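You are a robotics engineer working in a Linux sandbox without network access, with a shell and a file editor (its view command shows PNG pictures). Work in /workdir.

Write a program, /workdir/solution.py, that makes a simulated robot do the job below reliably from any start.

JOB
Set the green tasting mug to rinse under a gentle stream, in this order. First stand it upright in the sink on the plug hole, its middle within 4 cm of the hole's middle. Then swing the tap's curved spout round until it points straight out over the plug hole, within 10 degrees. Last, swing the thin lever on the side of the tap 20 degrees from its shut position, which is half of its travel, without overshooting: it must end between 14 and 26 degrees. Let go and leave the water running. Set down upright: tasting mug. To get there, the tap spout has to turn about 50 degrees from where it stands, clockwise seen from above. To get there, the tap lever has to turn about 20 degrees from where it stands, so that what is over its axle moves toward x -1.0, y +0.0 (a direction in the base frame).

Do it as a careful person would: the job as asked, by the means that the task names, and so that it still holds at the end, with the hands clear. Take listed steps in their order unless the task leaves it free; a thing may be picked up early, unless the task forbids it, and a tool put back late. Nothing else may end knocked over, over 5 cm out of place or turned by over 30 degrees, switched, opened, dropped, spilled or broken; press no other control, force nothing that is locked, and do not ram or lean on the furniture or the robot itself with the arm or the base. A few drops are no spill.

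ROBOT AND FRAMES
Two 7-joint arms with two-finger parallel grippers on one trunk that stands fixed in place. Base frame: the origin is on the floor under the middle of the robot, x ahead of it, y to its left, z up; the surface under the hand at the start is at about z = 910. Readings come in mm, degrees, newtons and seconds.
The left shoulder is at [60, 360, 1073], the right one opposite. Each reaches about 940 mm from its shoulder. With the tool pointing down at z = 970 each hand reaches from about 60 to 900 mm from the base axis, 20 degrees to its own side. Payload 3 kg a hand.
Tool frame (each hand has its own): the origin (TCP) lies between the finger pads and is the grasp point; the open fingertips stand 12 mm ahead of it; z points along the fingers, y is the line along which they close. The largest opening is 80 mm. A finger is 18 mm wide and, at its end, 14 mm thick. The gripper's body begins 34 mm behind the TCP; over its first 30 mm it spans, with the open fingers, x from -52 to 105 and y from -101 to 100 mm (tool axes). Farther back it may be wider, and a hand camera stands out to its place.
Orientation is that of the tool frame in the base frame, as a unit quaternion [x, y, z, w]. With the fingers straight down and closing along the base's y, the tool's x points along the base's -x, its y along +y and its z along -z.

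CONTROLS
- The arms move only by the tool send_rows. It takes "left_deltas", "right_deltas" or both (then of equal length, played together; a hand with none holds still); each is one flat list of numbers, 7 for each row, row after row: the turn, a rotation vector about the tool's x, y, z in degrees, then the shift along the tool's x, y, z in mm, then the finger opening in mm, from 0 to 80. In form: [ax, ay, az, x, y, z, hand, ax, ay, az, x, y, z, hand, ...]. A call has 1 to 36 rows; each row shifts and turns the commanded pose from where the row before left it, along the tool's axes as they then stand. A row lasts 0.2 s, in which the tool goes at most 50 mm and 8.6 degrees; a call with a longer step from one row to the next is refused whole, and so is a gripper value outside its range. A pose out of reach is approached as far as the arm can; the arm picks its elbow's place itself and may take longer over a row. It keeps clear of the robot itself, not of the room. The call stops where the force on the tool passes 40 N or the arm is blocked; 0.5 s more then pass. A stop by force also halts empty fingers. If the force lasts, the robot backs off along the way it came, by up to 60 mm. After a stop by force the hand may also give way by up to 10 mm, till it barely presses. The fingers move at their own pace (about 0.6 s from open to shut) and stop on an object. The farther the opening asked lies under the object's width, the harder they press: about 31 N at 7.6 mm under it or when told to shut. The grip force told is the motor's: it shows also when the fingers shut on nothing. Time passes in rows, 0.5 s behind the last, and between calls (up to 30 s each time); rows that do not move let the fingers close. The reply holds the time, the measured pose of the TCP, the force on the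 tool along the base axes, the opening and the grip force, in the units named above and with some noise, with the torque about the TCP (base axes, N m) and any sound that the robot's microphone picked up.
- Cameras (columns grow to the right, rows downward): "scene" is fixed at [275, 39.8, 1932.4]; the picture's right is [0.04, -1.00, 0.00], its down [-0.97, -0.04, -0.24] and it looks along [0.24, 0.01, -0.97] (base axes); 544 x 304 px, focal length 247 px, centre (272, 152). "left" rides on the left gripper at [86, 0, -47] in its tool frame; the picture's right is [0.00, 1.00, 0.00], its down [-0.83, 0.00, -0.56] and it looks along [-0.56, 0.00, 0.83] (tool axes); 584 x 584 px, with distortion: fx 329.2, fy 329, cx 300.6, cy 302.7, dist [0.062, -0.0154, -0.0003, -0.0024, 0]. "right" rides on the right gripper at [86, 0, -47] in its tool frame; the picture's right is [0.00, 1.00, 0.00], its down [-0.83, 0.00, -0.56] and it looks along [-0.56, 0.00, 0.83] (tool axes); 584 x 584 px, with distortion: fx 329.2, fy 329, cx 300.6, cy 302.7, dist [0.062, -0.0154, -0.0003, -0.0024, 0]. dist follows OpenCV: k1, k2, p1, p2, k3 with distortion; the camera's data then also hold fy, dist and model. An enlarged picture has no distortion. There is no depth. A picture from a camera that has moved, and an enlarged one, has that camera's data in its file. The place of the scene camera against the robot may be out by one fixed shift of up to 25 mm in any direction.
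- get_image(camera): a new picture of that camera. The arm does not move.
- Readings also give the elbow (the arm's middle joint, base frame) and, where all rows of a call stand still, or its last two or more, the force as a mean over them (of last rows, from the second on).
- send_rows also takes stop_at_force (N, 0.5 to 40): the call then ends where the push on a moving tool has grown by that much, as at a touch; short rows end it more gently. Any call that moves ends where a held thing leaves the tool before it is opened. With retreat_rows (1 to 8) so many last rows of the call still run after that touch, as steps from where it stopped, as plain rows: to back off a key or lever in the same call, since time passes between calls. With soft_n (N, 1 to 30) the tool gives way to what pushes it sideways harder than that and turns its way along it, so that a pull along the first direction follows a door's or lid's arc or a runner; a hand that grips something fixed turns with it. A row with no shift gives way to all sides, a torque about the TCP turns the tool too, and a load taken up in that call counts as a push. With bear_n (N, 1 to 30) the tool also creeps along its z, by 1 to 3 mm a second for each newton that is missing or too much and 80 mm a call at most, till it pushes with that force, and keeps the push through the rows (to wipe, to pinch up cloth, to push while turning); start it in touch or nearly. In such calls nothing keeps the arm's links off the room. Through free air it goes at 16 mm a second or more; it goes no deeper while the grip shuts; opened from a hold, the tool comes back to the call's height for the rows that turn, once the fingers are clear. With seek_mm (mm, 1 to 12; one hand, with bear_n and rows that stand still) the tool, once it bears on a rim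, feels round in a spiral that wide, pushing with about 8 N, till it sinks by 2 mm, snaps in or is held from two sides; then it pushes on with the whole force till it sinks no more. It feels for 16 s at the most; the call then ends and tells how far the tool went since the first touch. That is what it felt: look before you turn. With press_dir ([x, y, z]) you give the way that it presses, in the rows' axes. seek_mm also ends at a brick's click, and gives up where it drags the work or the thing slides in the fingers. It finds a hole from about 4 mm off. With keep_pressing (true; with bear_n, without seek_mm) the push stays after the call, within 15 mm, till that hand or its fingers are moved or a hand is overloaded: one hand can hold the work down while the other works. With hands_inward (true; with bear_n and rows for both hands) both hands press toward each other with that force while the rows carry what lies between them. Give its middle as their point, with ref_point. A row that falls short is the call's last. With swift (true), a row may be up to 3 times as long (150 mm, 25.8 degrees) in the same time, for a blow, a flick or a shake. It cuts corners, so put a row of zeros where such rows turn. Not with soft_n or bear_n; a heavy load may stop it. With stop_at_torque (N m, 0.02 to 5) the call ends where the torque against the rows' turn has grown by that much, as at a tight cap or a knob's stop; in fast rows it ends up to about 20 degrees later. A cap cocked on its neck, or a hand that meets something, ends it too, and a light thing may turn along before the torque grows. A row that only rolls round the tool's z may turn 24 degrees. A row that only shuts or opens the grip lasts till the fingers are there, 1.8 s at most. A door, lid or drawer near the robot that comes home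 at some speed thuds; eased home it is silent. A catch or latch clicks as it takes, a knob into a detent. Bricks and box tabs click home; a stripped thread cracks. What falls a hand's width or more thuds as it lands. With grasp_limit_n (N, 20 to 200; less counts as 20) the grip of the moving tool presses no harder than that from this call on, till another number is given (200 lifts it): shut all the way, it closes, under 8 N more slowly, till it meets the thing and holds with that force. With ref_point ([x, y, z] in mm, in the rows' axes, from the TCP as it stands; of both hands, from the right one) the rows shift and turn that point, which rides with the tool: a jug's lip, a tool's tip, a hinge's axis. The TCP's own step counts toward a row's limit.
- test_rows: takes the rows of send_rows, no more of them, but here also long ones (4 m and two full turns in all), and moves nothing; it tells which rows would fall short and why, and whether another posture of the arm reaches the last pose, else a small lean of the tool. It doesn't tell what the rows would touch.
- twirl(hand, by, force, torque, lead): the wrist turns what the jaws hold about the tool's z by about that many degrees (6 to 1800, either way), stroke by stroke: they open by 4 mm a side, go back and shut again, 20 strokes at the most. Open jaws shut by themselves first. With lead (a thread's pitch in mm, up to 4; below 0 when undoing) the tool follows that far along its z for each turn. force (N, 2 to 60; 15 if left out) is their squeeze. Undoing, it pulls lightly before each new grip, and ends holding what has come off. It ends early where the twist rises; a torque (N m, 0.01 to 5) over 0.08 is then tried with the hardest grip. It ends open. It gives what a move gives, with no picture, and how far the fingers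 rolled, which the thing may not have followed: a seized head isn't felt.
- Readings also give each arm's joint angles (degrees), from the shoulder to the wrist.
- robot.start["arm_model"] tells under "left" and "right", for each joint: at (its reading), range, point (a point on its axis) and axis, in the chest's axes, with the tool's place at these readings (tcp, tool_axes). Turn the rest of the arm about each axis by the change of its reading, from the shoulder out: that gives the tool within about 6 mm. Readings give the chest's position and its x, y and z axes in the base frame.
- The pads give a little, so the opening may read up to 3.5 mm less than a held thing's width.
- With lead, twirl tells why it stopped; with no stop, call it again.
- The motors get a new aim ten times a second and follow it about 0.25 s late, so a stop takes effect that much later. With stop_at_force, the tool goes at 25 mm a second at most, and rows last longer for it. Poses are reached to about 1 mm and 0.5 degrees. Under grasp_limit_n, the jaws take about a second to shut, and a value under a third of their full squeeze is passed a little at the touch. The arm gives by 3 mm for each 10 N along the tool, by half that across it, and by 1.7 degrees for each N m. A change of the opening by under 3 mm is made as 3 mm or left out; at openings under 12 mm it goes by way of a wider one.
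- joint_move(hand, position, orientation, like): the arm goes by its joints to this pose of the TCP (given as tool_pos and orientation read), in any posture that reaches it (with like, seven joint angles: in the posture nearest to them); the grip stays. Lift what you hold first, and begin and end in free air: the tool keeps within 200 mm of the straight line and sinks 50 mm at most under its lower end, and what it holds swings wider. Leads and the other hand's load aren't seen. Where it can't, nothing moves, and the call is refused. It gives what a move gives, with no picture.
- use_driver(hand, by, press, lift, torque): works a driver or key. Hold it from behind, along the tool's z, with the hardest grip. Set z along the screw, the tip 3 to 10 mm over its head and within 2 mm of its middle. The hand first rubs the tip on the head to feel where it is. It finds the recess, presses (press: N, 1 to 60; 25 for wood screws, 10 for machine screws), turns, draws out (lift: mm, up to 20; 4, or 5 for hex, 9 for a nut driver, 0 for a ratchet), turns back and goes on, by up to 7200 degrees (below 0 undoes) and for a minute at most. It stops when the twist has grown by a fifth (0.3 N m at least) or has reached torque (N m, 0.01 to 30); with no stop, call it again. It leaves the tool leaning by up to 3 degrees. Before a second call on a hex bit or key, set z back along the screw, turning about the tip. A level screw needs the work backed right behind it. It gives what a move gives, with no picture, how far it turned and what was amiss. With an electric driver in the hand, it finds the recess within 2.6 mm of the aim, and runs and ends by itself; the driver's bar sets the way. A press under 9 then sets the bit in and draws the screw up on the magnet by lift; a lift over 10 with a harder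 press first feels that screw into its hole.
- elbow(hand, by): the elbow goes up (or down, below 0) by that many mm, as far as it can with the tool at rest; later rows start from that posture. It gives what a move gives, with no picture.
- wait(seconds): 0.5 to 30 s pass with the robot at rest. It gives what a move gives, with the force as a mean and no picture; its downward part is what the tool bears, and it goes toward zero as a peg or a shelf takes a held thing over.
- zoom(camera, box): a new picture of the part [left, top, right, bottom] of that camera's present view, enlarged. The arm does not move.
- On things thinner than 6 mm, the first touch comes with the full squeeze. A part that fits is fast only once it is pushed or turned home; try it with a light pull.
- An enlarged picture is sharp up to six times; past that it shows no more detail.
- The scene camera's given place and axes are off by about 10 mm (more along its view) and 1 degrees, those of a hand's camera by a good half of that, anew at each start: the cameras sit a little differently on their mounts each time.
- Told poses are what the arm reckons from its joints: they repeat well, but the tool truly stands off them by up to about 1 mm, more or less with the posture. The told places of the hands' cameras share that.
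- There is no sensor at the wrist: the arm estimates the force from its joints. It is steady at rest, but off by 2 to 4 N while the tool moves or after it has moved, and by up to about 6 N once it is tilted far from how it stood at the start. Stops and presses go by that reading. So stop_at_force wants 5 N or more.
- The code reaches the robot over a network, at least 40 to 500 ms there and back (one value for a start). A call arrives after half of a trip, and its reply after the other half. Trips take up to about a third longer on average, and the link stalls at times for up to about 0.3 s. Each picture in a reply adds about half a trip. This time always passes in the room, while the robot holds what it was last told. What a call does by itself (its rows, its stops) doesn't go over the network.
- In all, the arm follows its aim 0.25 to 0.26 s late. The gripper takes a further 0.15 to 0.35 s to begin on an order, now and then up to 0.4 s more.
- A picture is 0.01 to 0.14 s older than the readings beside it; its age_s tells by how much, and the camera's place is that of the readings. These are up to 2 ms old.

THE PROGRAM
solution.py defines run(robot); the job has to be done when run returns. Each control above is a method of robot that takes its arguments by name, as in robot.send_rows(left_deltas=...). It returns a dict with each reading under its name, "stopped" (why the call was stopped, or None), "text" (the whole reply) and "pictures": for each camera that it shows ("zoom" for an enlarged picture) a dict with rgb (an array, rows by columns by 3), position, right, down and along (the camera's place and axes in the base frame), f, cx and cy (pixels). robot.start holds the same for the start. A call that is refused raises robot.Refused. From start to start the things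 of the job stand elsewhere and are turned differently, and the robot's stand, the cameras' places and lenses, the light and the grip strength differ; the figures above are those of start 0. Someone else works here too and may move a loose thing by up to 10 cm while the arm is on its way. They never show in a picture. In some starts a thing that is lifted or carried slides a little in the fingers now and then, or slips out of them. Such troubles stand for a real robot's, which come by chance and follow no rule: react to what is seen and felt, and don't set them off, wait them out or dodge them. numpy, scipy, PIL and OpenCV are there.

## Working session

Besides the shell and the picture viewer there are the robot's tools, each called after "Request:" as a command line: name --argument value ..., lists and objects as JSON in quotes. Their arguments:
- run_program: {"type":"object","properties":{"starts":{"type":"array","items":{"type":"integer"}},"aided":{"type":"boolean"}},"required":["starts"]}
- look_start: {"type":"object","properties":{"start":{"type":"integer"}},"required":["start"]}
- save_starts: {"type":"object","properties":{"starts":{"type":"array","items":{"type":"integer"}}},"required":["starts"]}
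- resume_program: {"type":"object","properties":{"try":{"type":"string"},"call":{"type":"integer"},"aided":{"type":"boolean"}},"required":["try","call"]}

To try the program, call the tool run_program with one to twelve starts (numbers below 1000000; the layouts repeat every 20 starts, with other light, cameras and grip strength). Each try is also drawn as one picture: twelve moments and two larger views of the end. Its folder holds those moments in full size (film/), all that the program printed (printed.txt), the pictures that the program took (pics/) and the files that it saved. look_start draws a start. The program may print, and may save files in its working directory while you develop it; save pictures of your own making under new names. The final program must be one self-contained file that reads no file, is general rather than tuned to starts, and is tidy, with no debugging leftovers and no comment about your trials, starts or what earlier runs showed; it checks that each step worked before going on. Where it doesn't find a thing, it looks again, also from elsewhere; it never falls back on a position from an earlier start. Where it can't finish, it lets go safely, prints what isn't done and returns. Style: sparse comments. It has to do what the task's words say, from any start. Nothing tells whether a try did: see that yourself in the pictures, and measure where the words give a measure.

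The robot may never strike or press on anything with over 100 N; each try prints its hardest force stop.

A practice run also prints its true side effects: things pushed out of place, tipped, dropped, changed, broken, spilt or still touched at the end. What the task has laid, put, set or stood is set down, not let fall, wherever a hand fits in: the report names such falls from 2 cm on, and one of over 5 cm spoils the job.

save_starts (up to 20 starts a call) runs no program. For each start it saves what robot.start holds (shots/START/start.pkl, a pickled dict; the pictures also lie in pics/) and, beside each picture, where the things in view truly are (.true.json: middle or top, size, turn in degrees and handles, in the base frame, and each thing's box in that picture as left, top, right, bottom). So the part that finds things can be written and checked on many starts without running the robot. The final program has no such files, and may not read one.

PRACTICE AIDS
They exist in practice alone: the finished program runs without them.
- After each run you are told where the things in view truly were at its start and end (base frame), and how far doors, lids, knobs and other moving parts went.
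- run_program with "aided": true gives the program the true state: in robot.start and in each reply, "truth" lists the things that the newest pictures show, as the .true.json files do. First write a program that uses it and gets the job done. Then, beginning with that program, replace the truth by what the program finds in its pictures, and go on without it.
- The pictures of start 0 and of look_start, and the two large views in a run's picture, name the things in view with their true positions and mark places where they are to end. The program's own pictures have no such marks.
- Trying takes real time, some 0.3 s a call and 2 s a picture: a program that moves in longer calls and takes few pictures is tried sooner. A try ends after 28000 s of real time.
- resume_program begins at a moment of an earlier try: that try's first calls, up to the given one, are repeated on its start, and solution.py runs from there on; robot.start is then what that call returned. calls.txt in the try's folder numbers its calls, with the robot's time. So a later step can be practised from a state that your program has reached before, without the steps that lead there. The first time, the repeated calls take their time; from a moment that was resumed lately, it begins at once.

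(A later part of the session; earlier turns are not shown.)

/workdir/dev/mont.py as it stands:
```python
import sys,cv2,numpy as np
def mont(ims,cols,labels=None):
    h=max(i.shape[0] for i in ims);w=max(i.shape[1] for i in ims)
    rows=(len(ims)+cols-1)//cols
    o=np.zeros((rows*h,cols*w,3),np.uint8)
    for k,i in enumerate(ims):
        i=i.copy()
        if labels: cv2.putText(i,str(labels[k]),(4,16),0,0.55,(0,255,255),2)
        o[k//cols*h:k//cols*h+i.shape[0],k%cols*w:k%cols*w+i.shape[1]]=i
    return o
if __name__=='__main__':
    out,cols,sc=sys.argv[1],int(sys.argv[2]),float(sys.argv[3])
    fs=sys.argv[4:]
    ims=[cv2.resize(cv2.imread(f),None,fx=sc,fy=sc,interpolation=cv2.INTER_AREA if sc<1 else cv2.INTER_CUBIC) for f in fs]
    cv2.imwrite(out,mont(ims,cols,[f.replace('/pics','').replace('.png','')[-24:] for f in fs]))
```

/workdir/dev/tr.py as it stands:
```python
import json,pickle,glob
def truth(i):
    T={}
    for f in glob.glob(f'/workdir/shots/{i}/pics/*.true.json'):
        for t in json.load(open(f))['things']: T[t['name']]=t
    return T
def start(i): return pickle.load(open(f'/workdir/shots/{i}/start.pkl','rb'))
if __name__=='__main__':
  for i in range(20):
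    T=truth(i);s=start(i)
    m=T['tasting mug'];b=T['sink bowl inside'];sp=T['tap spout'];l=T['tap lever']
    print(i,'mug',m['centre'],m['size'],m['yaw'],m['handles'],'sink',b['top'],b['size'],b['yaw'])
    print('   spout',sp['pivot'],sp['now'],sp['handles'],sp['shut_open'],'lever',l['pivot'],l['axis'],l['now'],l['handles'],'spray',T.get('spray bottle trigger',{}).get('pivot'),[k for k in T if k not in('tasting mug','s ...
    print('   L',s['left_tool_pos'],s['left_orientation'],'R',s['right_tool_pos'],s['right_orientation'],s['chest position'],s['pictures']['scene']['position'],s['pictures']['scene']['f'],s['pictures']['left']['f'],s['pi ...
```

View /workdir/dev/a.png

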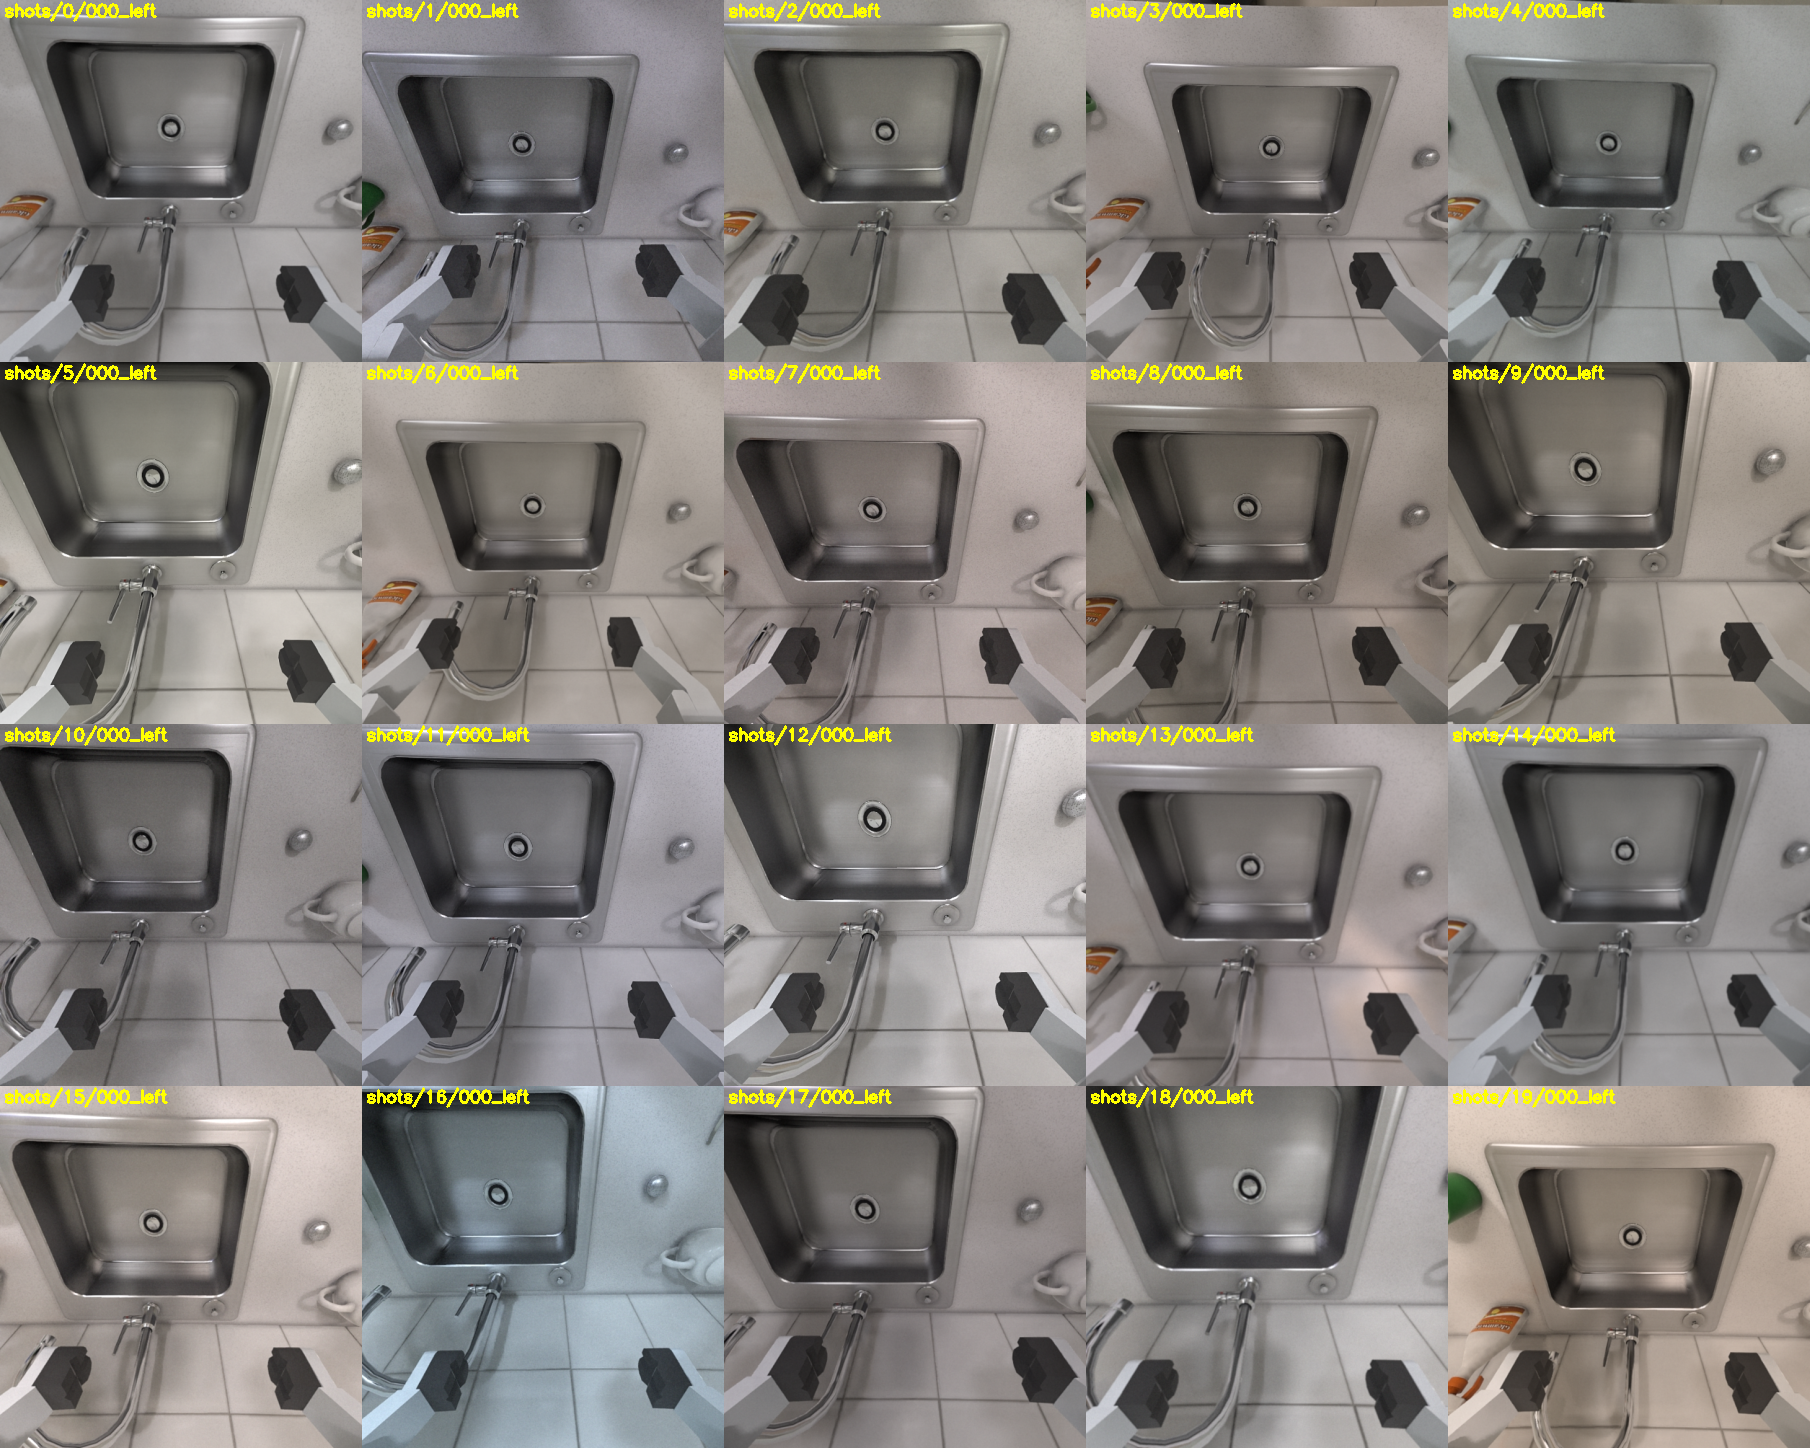

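View /workdir/dev/b.png

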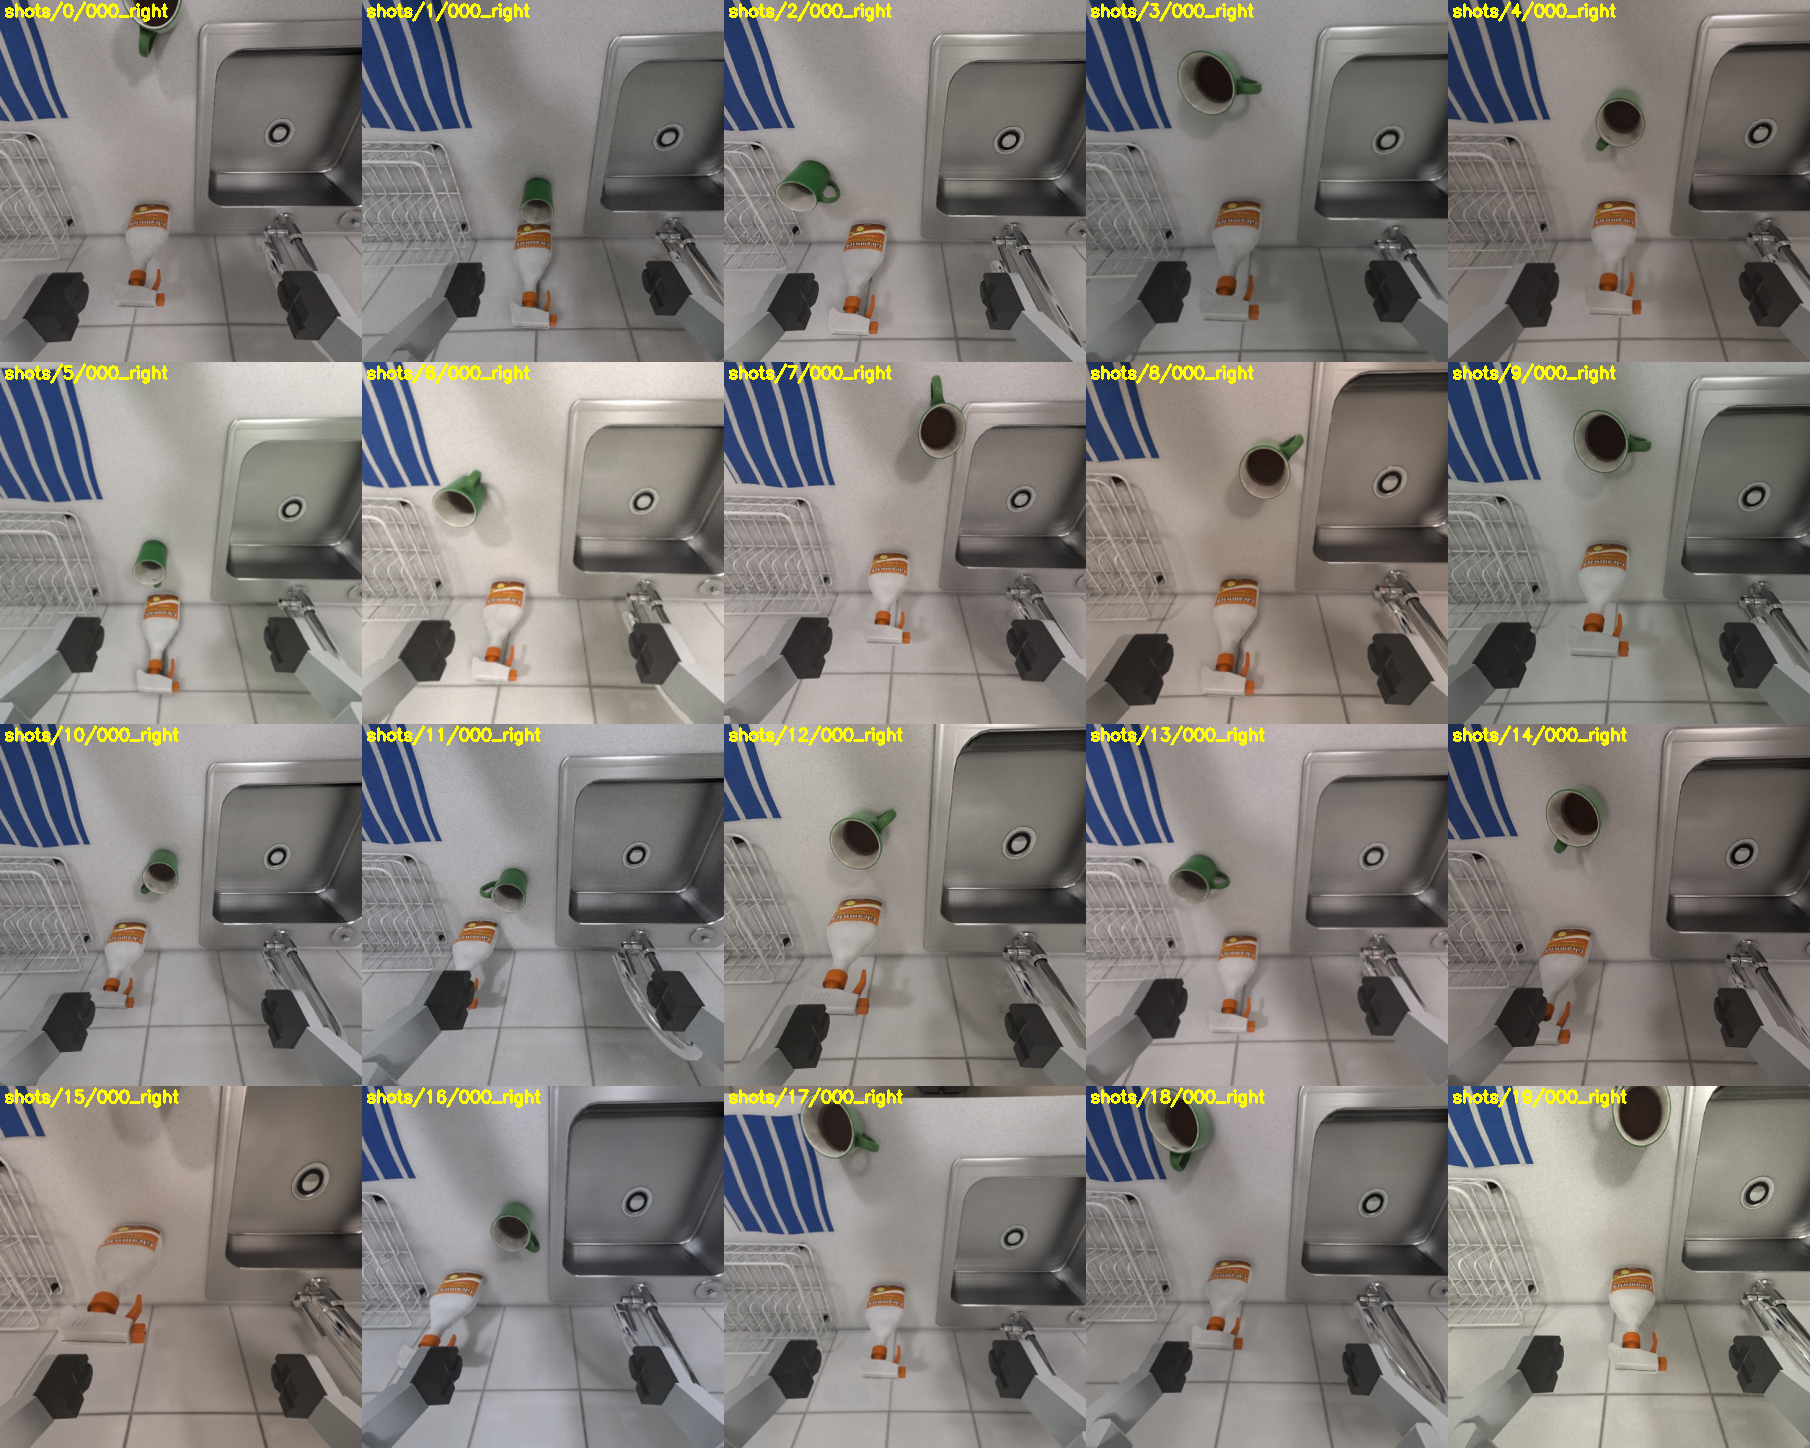

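```bash
cd /workdir/dev && cat > c.py <<'E'
from tr import *
import numpy as np
from scipy.spatial.transform import Rotation as Ro
np.set_printoptions(precision=2,suppress=True,linewidth=200)
for i in range(20):
    s=start(i)
    for h in('left','right'):
        p=s['pictures'][h];R=Ro.from_quat(s[h+'_orientation']).as_matrix()
        print(i,h,R.T@(p['position']-s[h+'_tool_pos']),R.T@p['along'],R.T@p['right'],p['f'],p['cx'],p['cy'],p['dist'][:2],s[h+'_joint angles'])
print(truth(3)['spray bottle'],truth(15)['spray bottle'])
E
python3 c.py
```

```text
0 left [ 84.9    0.4  -47.67] [-0.56  0.    0.83] [ 0.  1. -0.] 329.2 300.6 302.7 [ 0.06 -0.02] [-1.5, -15.1, 7.0, 93.3, 1.8, 101.6, 5.6]
0 right [ 85.7    0.19 -47.5 ] [-0.56  0.    0.83] [0. 1. 0.] 329.2 300.6 302.7 [ 0.06 -0.02] [32.0, -0.7, 4.8, 80.2, 0.1, 100.5, 36.8]
1 left [ 85.1   1.  -47.7] [-0.56 -0.    0.83] [0. 1. 0.] 329.2 300.6 302.7 [ 0.06 -0.02] [2.9, -28.0, 0.0, 107.7, 0.0, 100.3, 2.9]
1 right [ 85.9    0.1  -47.53] [-0.56 -0.    0.83] [0. 1. 0.] 329.2 300.6 302.7 [ 0.06 -0.02] [20.8, -12.7, 7.8, 96.7, 1.7, 95.9, 28.6]
2 left [ 85.7   -1.06 -48.1 ] [-0.56 -0.    0.83] [-0.  1. -0.] 329.2 300.6 302.7 [ 0.06 -0.02] [4.6, -18.6, 4.4, 95.7, 1.4, 102.8, 9.2]
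2 right [ 85.5   0.1 -48. ] [-0.56 -0.    0.83] [-0.  1. -0.] 329.2 300.6 302.7 [ 0.06 -0.02] [22.3, -11.8, 7.8, 98.1, 1.6, 93.6, 29.9]
3 left [ 84.8  -0.4 -47.8] [-0.56 -0.    0.83] [0. 1. 0.] 329.2 300.6 302.7 [ 0.06 -0.02] [9.3, -25.9, 5.5, 101.2, 2.5, 104.6, 15.0]
3 right [ 85.6   0.1 -47.7] [-0.56 -0.    0.83] [-0.  1.  0.] 329.2 300.6 302.7 [ 0.06 -0.02] [25.0, -10.0, 7.0, 98.3, 1.2, 91.6, 32.0]
4 left [ 84.9  -1.2 -48.1] [-0.56 -0.    0.83] [-0.  1.  0.] 329.2 300.6 302.7 [ 0.06 -0.02] [8.5, -22.9, 6.9, 95.2, 2.8, 107.6, 15.7]
4 right [ 85.9    0.1  -47.67] [-0.56 -0.    0.83] [0. 1. 0.] 329.2 300.6 302.7 [ 0.06 -0.02] [5.7, -18.0, 10.1, 104.0, 3.1, 93.7, 15.5]
5 left [ 86.1   -0.43 -47.9 ] [-0.56 -0.    0.83] [-0.  1. -0.] 329.2 300.6 302.7 [ 0.06 -0.02] [6.9, -7.8, 5.8, 94.3, 0.8, 93.4, 12.7]
5 right [ 85.9    0.17 -47.77] [-0.56 -0.    0.83] [-0.  1.  0.] 329.2 300.6 302.7 [ 0.06 -0.02] [11.5, -22.2, 8.1, 103.0, 3.0, 98.9, 19.5]
6 left [ 81.18  -0.4  -42.04] [-0.56  0.    0.83] [ 0.  1. -0.] 329.2 300.6 302.7 [ 0.06 -0.02] [9.7, -18.2, 9.9, 92.1, 3.2, 105.8, 20.0]
6 right [ 85.6    0.17 -48.  ] [-0.56  0.    0.83] [ 0.  1. -0.] 329.2 300.6 302.7 [ 0.06 -0.02] [15.2, -16.3, 9.4, 97.6, 2.6, 98.5, 24.5]
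7 left [ 87.1    0.03 -47.5 ] [-0.56  0.    0.83] [ 0.  1. -0.] 329.2 300.6 302.7 [ 0.06 -0.02] [5.5, -26.8, 0.3, 108.6, 0.1, 98.2, 5.6]
7 right [ 85.5  -0.1 -47.7] [-0.56  0.    0.83] [ 0.  1. -0.] 329.2 300.6 302.7 [ 0.06 -0.02] [14.9, -14.4, 9.3, 91.0, 2.4, 103.3, 24.5]
8 left [ 85.1  -0.8 -47.8] [-0.56 -0.    0.83] [-0.  1.  0.] 329.2 300.6 302.7 [ 0.06 -0.02] [-0.2, -33.6, 4.0, 115.6, 2.2, 97.9, 3.4]
8 right [ 85.9    0.1  -47.53] [-0.56 -0.    0.83] [-0.  1.  0.] 329.2 300.6 302.7 [ 0.06 -0.02] [26.4, -8.4, 6.3, 94.3, 0.9, 94.1, 32.7]
9 left [ 84.8   0.6 -47.9] [-0.56  0.    0.83] [-0.  1. -0.] 329.2 300.6 302.7 [ 0.06 -0.02] [4.1, -6.4, -1.1, 90.9, -0.1, 95.5, 3.0]
9 right [ 85.8   0.  -47.7] [-0.56 -0.    0.83] [-0.  1. -0.] 329.2 300.6 302.7 [ 0.06 -0.02] [15.8, -13.5, 7.8, 99.7, 1.8, 93.8, 23.5]
10 left [ 86.5   -0.8  -47.93] [-0.56  0.    0.83] [0. 1. 0.] 329.2 300.6 302.7 [ 0.06 -0.02] [-1.1, -11.3, 2.5, 87.2, 0.5, 104.2, 1.4]
10 right [ 86.     0.1  -47.67] [-0.56  0.    0.83] [0. 1. 0.] 329.2 300.6 302.7 [ 0.06 -0.02] [8.9, -7.2, 19.0, 79.6, 2.4, 107.1, 28.5]
11 left [ 86.1  -1.1 -47.3] [-0.56 -0.    0.83] [0. 1. 0.] 329.2 300.6 302.7 [ 0.06 -0.02] [7.6, -13.0, 5.3, 91.2, 1.2, 101.6, 13.0]
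11 right [ 86.8    0.07 -47.  ] [-0.56 -0.    0.83] [-0.  1.  0.] 329.2 300.6 302.7 [ 0.06 -0.02] [20.6, -10.0, 7.3, 85.1, 1.3, 104.8, 28.1]
12 left [ 84.6  -0.7 -47.8] [-0.56 -0.    0.83] [-0.  1. -0.] 329.2 300.6 302.7 [ 0.06 -0.02] [7.6, 0.2, 4.2, 83.8, 0.0, 95.9, 11.8]
12 right [ 85.9   0.1 -47.7] [-0.56 -0.    0.83] [0. 1. 0.] 329.2 300.6 302.7 [ 0.06 -0.02] [17.2, -3.8, 5.6, 90.1, 0.4, 93.8, 22.8]
13 left [ 85.11  -0.63 -47.67] [-0.56  0.    0.83] [0. 1. 0.] 329.2 300.6 302.7 [ 0.06 -0.02] [-1.9, -25.8, 4.8, 108.3, 2.1, 97.4, 2.7]
13 right [ 85.9   0.1 -47.3] [-0.56  0.    0.83] [ 0.  1. -0.] 329.2 300.6 302.7 [ 0.06 -0.02] [26.6, -5.3, 6.6, 84.8, 0.6, 100.4, 33.3]
14 left [ 84.7   -0.4  -47.93] [-0.56 -0.    0.83] [-0.  1. -0.] 329.2 300.6 302.7 [ 0.06 -0.02] [12.9, -19.2, 8.9, 99.5, 3.0, 99.6, 21.8]
14 right [ 85.8   0.2 -47.8] [-0.56 -0.    0.83] [-0.  1. -0.] 329.2 300.6 302.7 [ 0.06 -0.02] [14.7, -19.2, 9.2, 106.0, 3.0, 93.0, 23.5]
15 left [ 87.1   0.8 -47.7] [-0.56  0.    0.83] [0. 1. 0.] 329.2 300.6 302.7 [ 0.06 -0.02] [3.5, -31.5, -1.5, 111.9, -0.8, 99.7, 2.1]
15 right [ 85.59  -0.17 -47.36] [-0.56  0.    0.83] [0. 1. 0.] 329.2 300.6 302.7 [ 0.06 -0.02] [26.5, 3.9, 4.0, 83.4, -0.2, 92.9, 30.5]
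16 left [ 86.7    0.93 -47.9 ] [-0.56  0.    0.83] [-0.  1. -0.] 329.2 300.6 302.7 [ 0.06 -0.02] [2.7, -13.2, -2.0, 87.3, -0.5, 106.0, 0.5]
16 right [ 85.7  -0.3 -48. ] [-0.56  0.    0.83] [-0.  1. -0.] 329.2 300.6 302.7 [ 0.06 -0.02] [28.6, -4.2, 5.6, 83.4, 0.5, 100.7, 34.2]
17 left [ 85.6   0.3 -47.1] [-0.56  0.    0.83] [ 0.  1. -0.] 329.2 300.6 302.7 [ 0.06 -0.02] [2.3, -8.5, -0.8, 89.2, -0.1, 99.2, 1.5]
17 right [ 85.7   0.4 -47.8] [-0.56  0.    0.83] [-0.  1. -0.] 329.2 300.6 302.7 [ 0.06 -0.02] [15.2, -14.9, 9.4, 93.0, 2.4, 101.6, 24.8]
18 left [ 86.   -1.  -47.6] [-0.56 -0.    0.83] [0. 1. 0.] 329.2 300.6 302.7 [ 0.06 -0.02] [-2.5, -12.9, 6.8, 99.1, 1.5, 93.7, 4.3]
18 right [ 85.6   0.  -47.6] [-0.56 -0.    0.83] [0. 1. 0.] 329.2 300.6 302.7 [ 0.06 -0.02] [24.7, -2.1, 10.2, 79.3, 0.4, 102.7, 34.9]
19 left [ 86.5   0.6 -47.7] [-0.56  0.    0.83] [-0.  1. -0.] 329.2 300.6 302.7 [ 0.06 -0.02] [7.2, -25.3, 10.0, 107.9, 4.2, 97.1, 16.8]
19 right [ 85.8  -0.2 -47.6] [-0.56  0.    0.83] [-0.  1. -0.] 329.2 300.6 302.7 [ 0.06 -0.02] [17.8, 0.5, 5.4, 81.7, -0.1, 97.8, 23.2]
{'name': 'spray bottle', 'centre': [736.0, -169.0, 1045.0], 'size': [111.0, 58.0, 270.0], 'yaw': -90.0, 'tilt': 0, 'foot_top_z': [910.0, 1180.0], 'box': [-8, 316, 103, 469]} {'name': 'spray bottle', 'centre': [649.0, -169.0, 1045.0], 'size': [111.0, 58.0, 270.0], 'yaw': -90.0, 'tilt': 0, 'foot_top_z': [910.0, 1180.0], 'box': [-5, 293, 6, 319]}
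```

Request:
look_start --start 21

```text
time_s: 0.0
left_tool_pos: [469.3, 337.9, 1337.1]
left_orientation: [-0.001, 1.0, 0.0, 0.0]
left_contact_force: [0.0, 0.0, 0.0]
left_moment: [0.0, 0.0, 0.0]
left_opening: 80.0
left_grip_force: 0.1
left_joint angles: [2.0, -22.0, 0.8, 102.1, 0.3, 99.9, 2.9]
left_elbow: [18.1, 360.2, 1397.0]
right_tool_pos: [556.8, -132.6, 1285.6]
right_orientation: [0.001, 1.0, 0.001, 0.0]
right_contact_force: [0.0, 0.0, 0.0]
right_moment: [0.0, 0.0, 0.0]
right_opening: 80.0
right_grip_force: 0.1
right_joint angles: [19.0, -0.6, 5.6, 87.6, 0.1, 93.0, 24.6]
right_elbow: [132.0, -326.9, 1390.0]
chest position: [0.4, -0.1, 1073.1]
chest axes: [[1.0, 0.0004, 0.0], [-0.0004, 1.0, 0.0], [0.0, 0.0, 1.0]]
pictures: runs/002_start21/pics/000_scene.png, runs/002_start21/pics/000_right.png, runs/002_start21/pics/000_left.png
```

View /workdir/runs/002_start21/pics/000_scene.png

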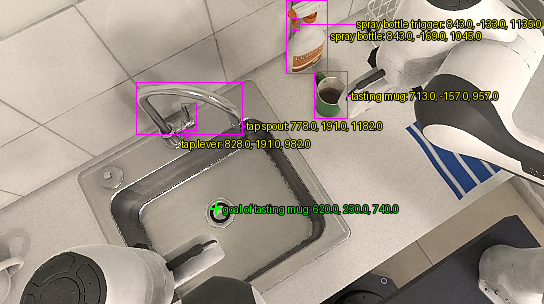

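```bash
cd /workdir && ls . dev runs && python3 - <<'E'
import cv2,sys
sys.path.insert(0,'dev')
from mont import mont
ims=[cv2.resize(cv2.imread(f'shots/{i}/pics/000_{h}.png')[380:],None,fx=1.5,fy=1.5,interpolation=cv2.INTER_CUBIC) for i,h in[(2,'left'),(6,'left'),(0,'right'),(5,'right'),(8,'right'),(19,'left'),(16,'left'),(15,'right')]]
cv2.imwrite('dev/a.png',mont(ims,2))
E
```

```text
.:
dev
pics
runs
shots
start0

dev:
a.png
b.png
c.py
mont.py
tr.py

runs:
002_start21
```

View /workdir/dev/a.png

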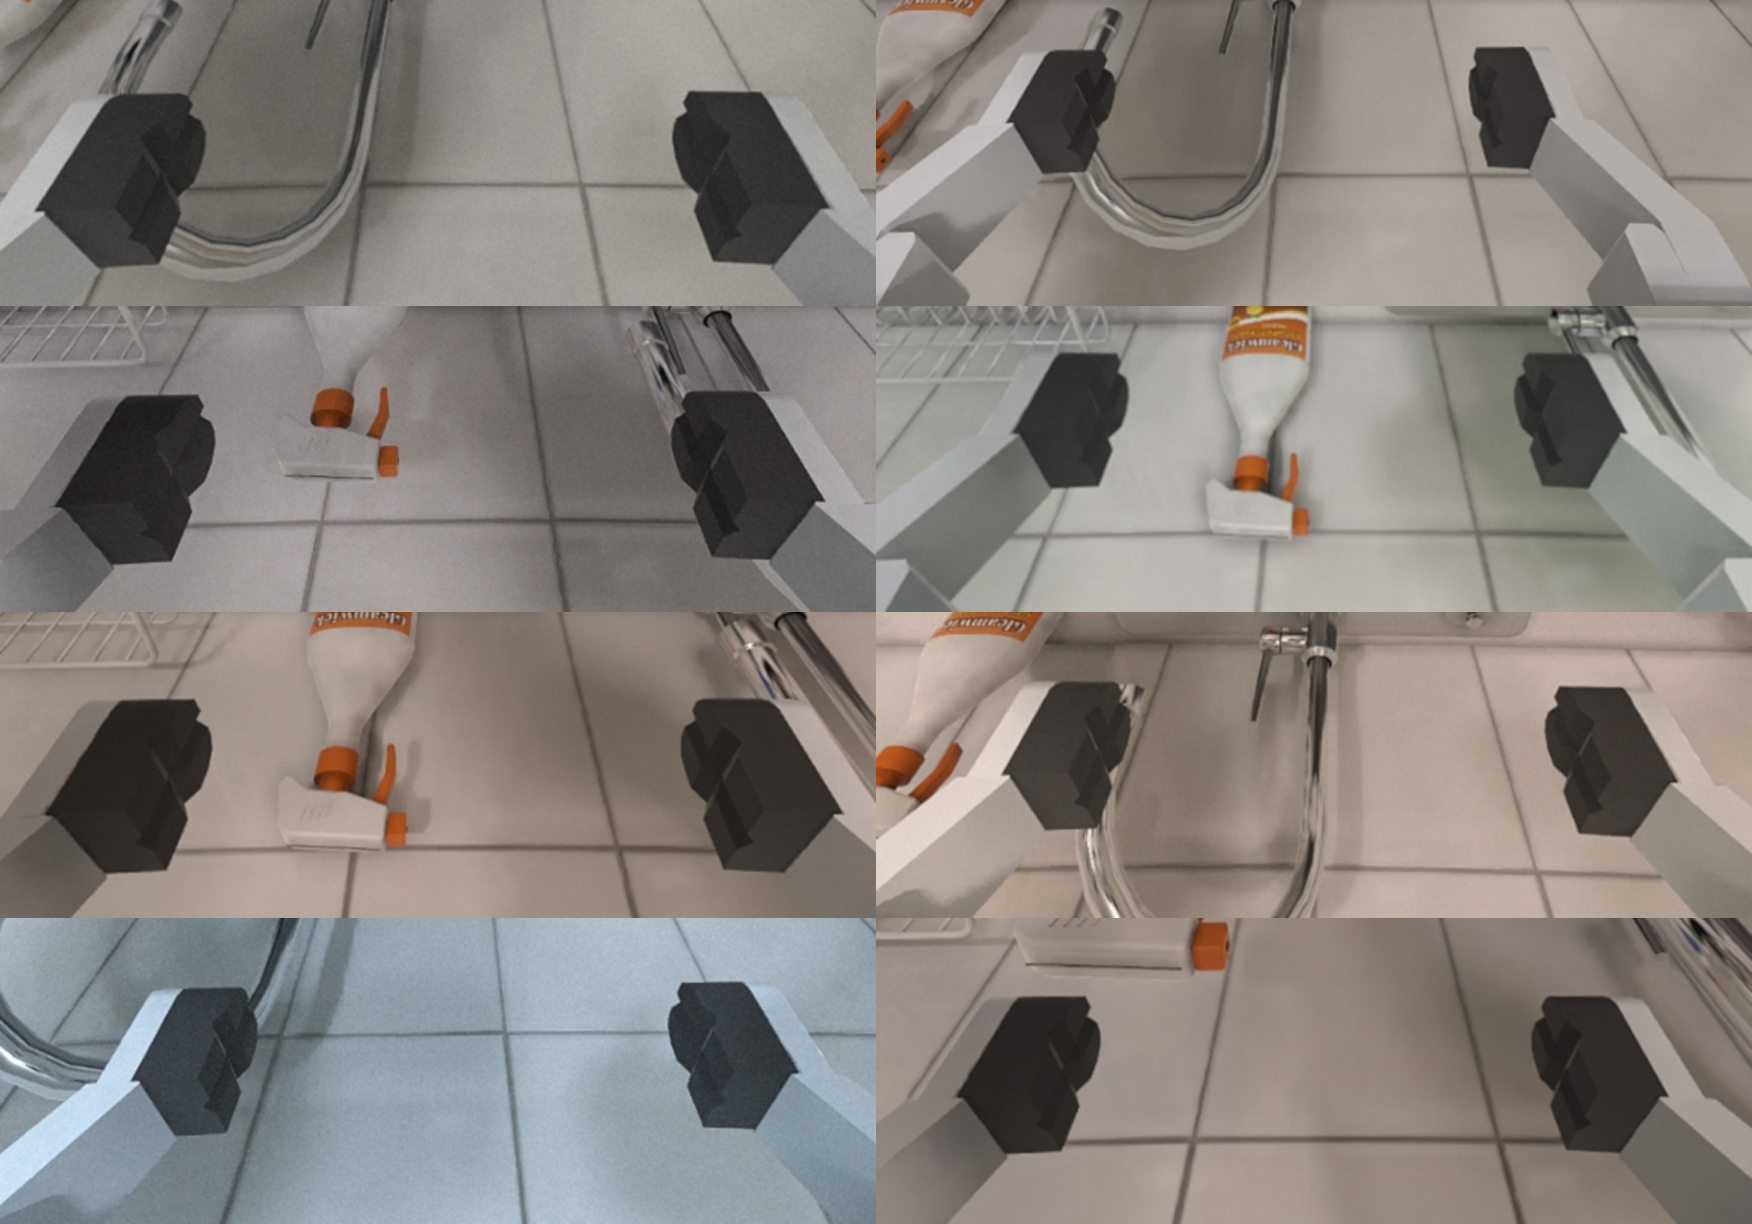

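```bash
cd /workdir/dev && cat > base0.py <<'E'
import pickle
import cv2
import numpy as np
from scipy.spatial.transform import Rotation as Rot

def rot(axis, deg):
    axis = np.asarray(axis, float)
    return Rot.from_rotvec(axis / np.linalg.norm(axis) * np.radians(deg)).as_matrix()
X, Y, Z = np.eye(3)
DOWN = np.diag([-1.0, 1.0, -1.0])
def aim(yaw=0, tilt=0, roll=0):
    return rot(Z, yaw) @ rot(Y, -tilt) @ DOWN @ rot(Z, roll)

class Hand:
    def __init__(s, robot, side):
        s.robot, s.side, s.r, s.grip = robot, side, robot.start, 80
    @property
    def p(s): return np.array(s.r[s.side + '_tool_pos'])
    @property
    def R(s): return Rot.from_quat(s.r[s.side + '_orientation']).as_matrix()
    def rows(s, poses, step=40, turn=7):
        p, R, rows = s.p, s.R, []
        for p1, R1 in poses:
            p1 = np.array(p1, float)
            rv = Rot.from_matrix(R.T @ R1).as_rotvec(degrees=True)
            n = int(max(1, np.ceil(np.linalg.norm(p1 - p) / step), np.ceil(np.linalg.norm(rv) / turn)))
            for k in range(n):
                rows.append([*(rv / n), *(R.T @ (p1 - p) / n), s.grip])
                R = R @ Rot.from_rotvec(rv / n, degrees=True).as_matrix()
            p = p1
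        return rows
    def send(s, rows, **kw):
        for k in range(0, len(rows), 36):
            s.r = s.robot.send_rows(**{s.side + '_deltas': [float(v) for r in rows[k:k + 36] for v in r]}, **kw)
            r = s.r; h = s.side
            print(h, 't', r['time_s'], r[h + '_tool_pos'], r[h + '_orientation'], 'F', r[h + '_contact_force'], 'M', r[h + '_moment'], 'op', r[h + '_opening'], r[h + '_grip_force'], r[h + '_joint angles'], r['stopped'], list(r['pictures']))
            if r['stopped']: break
    def go(s, p, R=None, step=40, turn=7, **kw):
        s.send(s.rows([(p, s.R if R is None else R)], step, turn), **kw)
    def jaws(s, g, n=3, **kw):
        s.grip = g
        s.send([[0] * 6 + [g]] * n, **kw)
LOG = []
def snap(robot, cam, name, box=None):
    r = robot.get_image(camera=cam) if box is None else robot.zoom(camera=cam, box=[int(b) for b in box])
    LOG.append((name, cam, r))
    pickle.dump(LOG, open('log.pkl', 'wb'))
    return r
def proj(pic, P):
    d = np.asarray(P) - pic['position']
    return np.array([pic['cx'] + pic['f'] * (d @ pic['right']) / (d @ pic['along']), pic['cy'] + pic['f'] * (d @ pic['down']) / (d @ pic['along'])])
def zoom_at(robot, cam, r, P, half, name):
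    pic = r['pictures'][cam]
    u, v = proj(pic, P); h, w = pic['rgb'].shape[:2]
    u = np.clip(u, half, w - half); v = np.clip(v, half, h - half)
    return snap(robot, cam, name, [u - half, v - half, u + half, v + half])
E
cat > e1.py <<'E'
def run(robot):
    L, R = Hand(robot, 'left'), Hand(robot, 'right')
    LOG.append(('start', None, robot.start))
    T = {t['name']: t for t in robot.start['truth']} if isinstance(robot.start['truth'], list) else print(robot.start['truth'])
    lev = np.array([828, 195, 1000.])
    for k, (p, a) in enumerate([((520, 250, 1250), (0, 15)), ((520, 250, 1200), (0, 40)), ((600, 430, 1200), (-45, 45)), ((660, 270, 1080), (0, 45)),((600, 300, 1100), (0, -20)),((560, 300, 1200), (0, 0, 80))]):
        L.go(p, aim(*a))
        if k == 0: print(L.r['text']); print(L.r.keys())
        r = snap(robot, 'left', f'L{k}')
        if k == 0: print(r['text']); print(r.keys())
        if k in (1, 3):
            z = zoom_at(robot, 'left', r, lev, 70 if k == 1 else 130, f'L{k}z')
            print({a: b for a, b in z['pictures']['zoom'].items() if a != 'rgb'}, z['pictures']['zoom']['rgb'].shape)
        if k == 3:
            r = snap(robot, 'right', 'Rsee')
            r = snap(robot, 'scene', 'S')
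            zoom_at(robot, 'scene', r, L.p, 70, 'Sz')
    L.go((450, 420, 1300), aim())
    for k, (p, a) in enumerate([((400, -90, 1200), (0, -20)), ((380, -90, 1100), (0, -10)), ((600, -60, 1250), (45, 30)), ((720, 10, 1250), (75, 20)), ((520, -250, 1250), (-40, 10))]):
        R.go(p, aim(*a))
        r = snap(robot, 'right', f'R{k}')
        if k in (2, 3): zoom_at(robot, 'right', r, lev, 70, f'R{k}z')
E
cat base0.py e1.py > ../solution.py
```

```text
(no output)
```

Request:
run_program --starts '[0]' --aided true

```text
start 0: the program ran to its end; ended at 30 s after 30 calls; force stops 0; side effects: none; picture: runs/003_start0/film.png
truly, at the start (base frame, mm): tasting mug middle [362.0, -91.0, 957.0], turned -19.0 degrees; sink bowl inside top [593.0, 250.0, 740.0], turned -90.0 degrees; tap spout middle [778.0, 191.0, 1182.0], turned to 50.0 degrees (shut 0.0, open 60.0); tap lever middle [828.0, 191.0, 982.0], turned to -0.0 degrees (shut 0.0, open 40.0); spray bottle trigger middle [788.0, -101.0, 1135.0], turned to -0.0 degrees (shut 0.0, open 20.0)
truly, at the end (base frame, mm): tasting mug middle [362.0, -91.0, 957.0], turned -19.0 degrees; sink bowl inside top [593.0, 250.0, 740.0], turned -90.0 degrees; tap spout middle [778.0, 191.0, 1182.0], turned to 50.0 degrees (shut 0.0, open 60.0); tap lever middle [828.0, 191.0, 982.0], turned to -0.0 degrees (shut 0.0, open 40.0); spray bottle trigger middle [788.0, -101.0, 1135.0], turned to -0.0 degrees (shut 0.0, open 20.0); spray bottle middle [788.0, -137.0, 1045.0], turned -90.0 degrees; dish cloth middle [420.0, -412.0, 911.0], its own corners [[300.0, -297.0, 911.0], [303.0, -524.0, 912.0], [533.0, -522.0, 911.0], [530.0, -295.0, 911.0]], 100% lying open
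truly, parts that move: tap spout turns from 0 (shut) to 60 (open) degrees: 50 at the start, 50 to 50 on the way, 50 at the end; tap lever turns from 0 (shut) to 40 (open) degrees: -0 at the start, -0 to -0 on the way, -0 at the end; spray bottle trigger turns from 0 (shut) to 20 (open) degrees: -0 at the start, -0 to -0 on the way, -0 at the end
ool's z of", 'chest position', 'chest axes', 'truth', 'pictures'])
taken
dict_keys(['stopped', 'text', 'taken', 'truth', 'pictures'])
left t 2.8 [520.3, 249.2, 1199.5] [0.001, 0.939, -0.001, 0.343] F [1.3, 0.0, 2.2] M [0.07, 0.12, -0.22] op 80.1 0.1 [-0.6, -35.4, 14.5, 147.6, -1.4, 27.7, 15.2] None []
{'position': array([ 425.2,  250. , 1180.9]), 'right': array([ 1.8e-03,  1.0e+00, -8.0e-04]), 'down': array([2.714e-01, 3.000e-04, 9.624e-01]), 'along': array([ 0.9624, -0.0019, -0.2714]), 'f': 1381.9, 'cx': 464.2, 'cy': 498.6, 'age_s': 0.031} (584, 584, 3)
left t 5.1 [600.3, 430.0, 1200.7] [0.356, 0.853, -0.146, 0.354] F [2.9, 1.7, -0.1] M [-0.29, 0.03, -0.32] op 80.1 0.1 [41.8, -25.7, -51.1, 127.5, 23.7, 44.6, -69.9] None []
left t 7.6 [659.9, 270.1, 1079.5] [-0.003, 0.925, 0.001, 0.381] F [1.4, 1.7, 0.2] M [-0.11, 0.06, -0.18] op 80.1 0.1 [-2.5, -0.7, 5.6, 133.9, -48.2, 3.1, 50.7] None []
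{'position': array([ 566.7,  270.4, 1053. ]), 'right': array([-0.0048,  1.    , -0.0027]), 'down': array([0.1919, 0.0035, 0.9814]), 'along': array([ 0.9814,  0.0042, -0.1919]), 'f': 745.8, 'cx': 499.0, 'cy': 300.0, 'age_s': 0.029} (584, 584, 3)
left t 11.2 [600.5, 299.7, 1100.8] [0.003, 0.985, 0.0, -0.174] F [-0.1, 0.6, 0.3] M [-0.18, -0.06, 0.0] op 80.1 0.2 [2.8, 10.9, 3.1, 97.4, 1.4, 91.5, 5.4] None []
left t 14.4 [559.1, 300.7, 1199.4] [0.643, 0.766, 0.0, 0.001] F [0.2, 1.3, 0.4] M [-0.24, -0.07, -0.14] op 80.1 0.2 [3.6, -10.8, 2.8, 111.9, 0.6, 78.9, -73.8] None []
left t 17.5 [450.4, 419.6, 1300.2] [0.0, 1.0, -0.002, -0.001] F [0.8, -0.8, -0.5] M [0.01, -0.09, -0.1] op 80.1 0.0 [-13.8, -26.8, 3.6, 111.8, 1.8, 95.0, -10.4] None []
right t 19.3 [399.7, -90.6, 1199.3] [0.0, 0.985, -0.001, -0.173] F [0.1, -0.6, 0.4] M [0.14, -0.07, 0.04] op 80.1 0.1 [30.1, -12.1, 2.7, 111.3, 11.1, 97.7, 32.5] None []
right t 20.6 [380.0, -90.1, 1101.3] [-0.001, 0.996, 0.001, -0.089] F [0.2, 0.0, 0.5] M [0.15, 0.04, -0.01] op 80.1 0.0 [30.6, -19.0, 6.2, 132.9, 8.4, 74.4, 33.4] None []
right t 23.2 [599.7, -60.2, 1250.2] [-0.37, 0.892, 0.099, 0.241] F [-0.5, -0.2, 0.3] M [-0.09, 0.17, 0.13] op 80.1 0.1 [30.7, -6.2, -3.3, 109.4, 11.2, 48.3, -23.1] None []
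right t 25.5 [720.3, 9.6, 1248.9] [-0.598, 0.782, 0.106, 0.137] F [0.8, 1.1, -0.1] M [0.02, 0.32, 0.26] op 80.1 0.1 [25.7, 39.2, -1.2, 39.2, 15.9, 88.6, -48.5] None []
right t 29.9 [519.6, -249.8, 1250.9] [0.342, 0.936, -0.029, 0.082] F [-1.0, 0.1, 0.3] M [0.03, -0.16, 0.04] op 80.1 0.0 [27.4, -19.4, -8.7, 114.1, -11.6, 80.0, 60.6] None []
```

```bash
cd /workdir; ls runs/003_start0 runs/003_start0/pics; head -c 3000 runs/003_start0/printed.txt; python3 dev/mont.py dev/a.png 3 1 $(ls runs/003_start0/pics/*.png | grep -v 000_ | head -9);python3 dev/mont.py dev/b.png 3 1 $(ls runs/003_start0/pics/*.png | grep -v 000_ | tail -n +10)
```

```text
runs/003_start0:
calls.txt
film
film.png
log.pkl
pics
printed.txt
solution.py

runs/003_start0/pics:
000_left.json
000_left.png
000_right.json
000_right.png
000_scene.json
000_scene.png
002_left.json
002_left.png
004_left.json
004_left.png
005_zoom.json
005_zoom.png
008_left.json
008_left.png
010_left.json
010_left.png
011_zoom.json
011_zoom.png
012_right.json
012_right.png
013_scene.json
013_scene.png
014_zoom.json
014_zoom.png
016_left.json
016_left.png
019_left.json
019_left.png
022_right.json
022_right.png
025_right.json
025_right.png
027_right.json
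027_right.png
028_zoom.json
028_zoom.png
031_right.json
031_right.png
032_zoom.json
032_zoom.png
034_right.json
034_right.png
left t 1.2 [519.4, 250.8, 1250.1] [-0.002, 0.992, 0.001, 0.13] F [1.8, 1.1, 0.2] M [-0.29, 0.07, -0.19] op 80.1 0.1 [0.6, -25.0, 11.4, 121.7, 1.8, 68.3, 11.4] None []
time_s: 1.2
left_tool_pos: [519.4, 250.8, 1250.1]
left_orientation: [-0.002, 0.992, 0.001, 0.13]
left_contact_force: [1.8, 1.1, 0.2]
left_moment: [-0.29, 0.07, -0.19]
left_opening: 80.1
left_grip_force: 0.1
left_joint angles: [0.6, -25.0, 11.4, 121.7, 1.8, 68.3, 11.4]
left_elbow: [-0.0, 343.8, 1393.9]
right_tool_pos: [483.1, -42.2, 1334.4]
right_orientation: [0.0, 1.0, 0.0, 0.0]
right_contact_force: [-0.3, -0.2, 0.1]
right_moment: [0.13, -0.07, -0.01]
right_opening: 80.1
right_grip_force: 0.1
right_joint angles: [32.0, -0.7, 4.8, 80.2, 0.1, 100.5, 36.8]
right_elbow: [122.9, -312.8, 1389.8]
left joints allow a turn about the tool's z of: [270.0, -150.0]
chest position: [-0.1, -0.1, 1073.0]
chest axes: [[1.0, 0.0, 0.0002], [0.0, 1.0, -0.0001], [-0.0002, 0.0001, 1.0]]
dict_keys(['stopped', 'text', 'time_s', 'left_tool_pos', 'left_orientation', 'left_contact_force', 'left_moment', 'left_opening', 'left_grip_force', 'left_joint angles', 'left_elbow', 'right_tool_pos', 'right_orientation', 'right_contact_force', 'right_moment', 'right_opening', 'right_grip_force', 'right_joint angles', 'right_elbow', "left joints allow a turn about the tool's z of", 'chest position', 'chest axes', 'truth', 'pictures'])
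taken
dict_keys(['stopped', 'text', 'taken', 'truth', 'pictures'])
left t 2.8 [520.3, 249.2, 1199.5] [0.001, 0.939, -0.001, 0.343] F [1.3, 0.0, 2.2] M [0.07, 0.12, -0.22] op 80.1 0.1 [-0.6, -35.4, 14.5, 147.6, -1.4, 27.7, 15.2] None []
{'position': array([ 425.2,  250. , 1180.9]), 'right': array([ 1.8e-03,  1.0e+00, -8.0e-04]), 'down': array([2.714e-01, 3.000e-04, 9.624e-01]), 'along': array([ 0.9624, -0.0019, -0.2714]), 'f': 1381.9, 'cx': 464.2, 'cy': 498.6, 'age_s': 0.031} (584, 584, 3)
left t 5.1 [600.3, 430.0, 1200.7] [0.356, 0.853, -0.146, 0.354] F [2.9, 1.7, -0.1] M [-0.29, 0.03, -0.32] op 80.1 0.1 [41.8, -25.7, -51.1, 127.5, 23.7, 44.6, -69.9] None []
left t 7.6 [659.9, 270.1, 1079.5] [-0.003, 0.925, 0.001, 0.381] F [1.4, 1.7, 0.2] M [-0.11, 0.06, -0.18] op 80.1 0.1 [-2.5, -0.7, 5.6, 133.9, -48.2, 3.1, 50.7] None []
{'position': array([ 566.7,  270.4, 1053. ]), 'right': array([-0.0048,  1.    , -0.0027]), 'down': array([0.1919, 0.0035, 0.9814]), 'along': array([ 0.9814,  0.0042, -0.1919]), 'f': 745.8, 'cx': 499.0, 'cy': 300.0, 'age_s': 0.029} (584, 584, 3)
left t 11.2 [600.5, 299.7, 1100.8] [0.003, 0.985, 0.0, -0.174] F [-0.1, 0.6, 0.3] M [-0.18, -0.06, 0.0] op 80.1 0.2 [2.8, 10.9, 3.1, 97.4, 1.4, 91.5, 5.4] None []
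left t 14.4 [559.1, 300.7, 1199.4] [0.643, 0.766, 0.0, 0.001] F [0.2, 1.3, 0.4] M [-0.24, -0.07, -0.14] op 80.1 0.2 [3.6, -10.8, 2.8, 111.9, 0.6, 78.9, -73.8] None []
left t 17.5 [450.4, 419.6, 1300.2] [0.0, 1.0, -0.002, -0.001] F [0.8, -0.8, -0.5] M [0.01, -0.09, -0.1] op 80.1 0.0 [-13.8, -26.8, 3.6, 111.8, 1.8, 95.0, -10.4] None []
right t 19.3 [399.7, -90.6, 1199.3] [0
```

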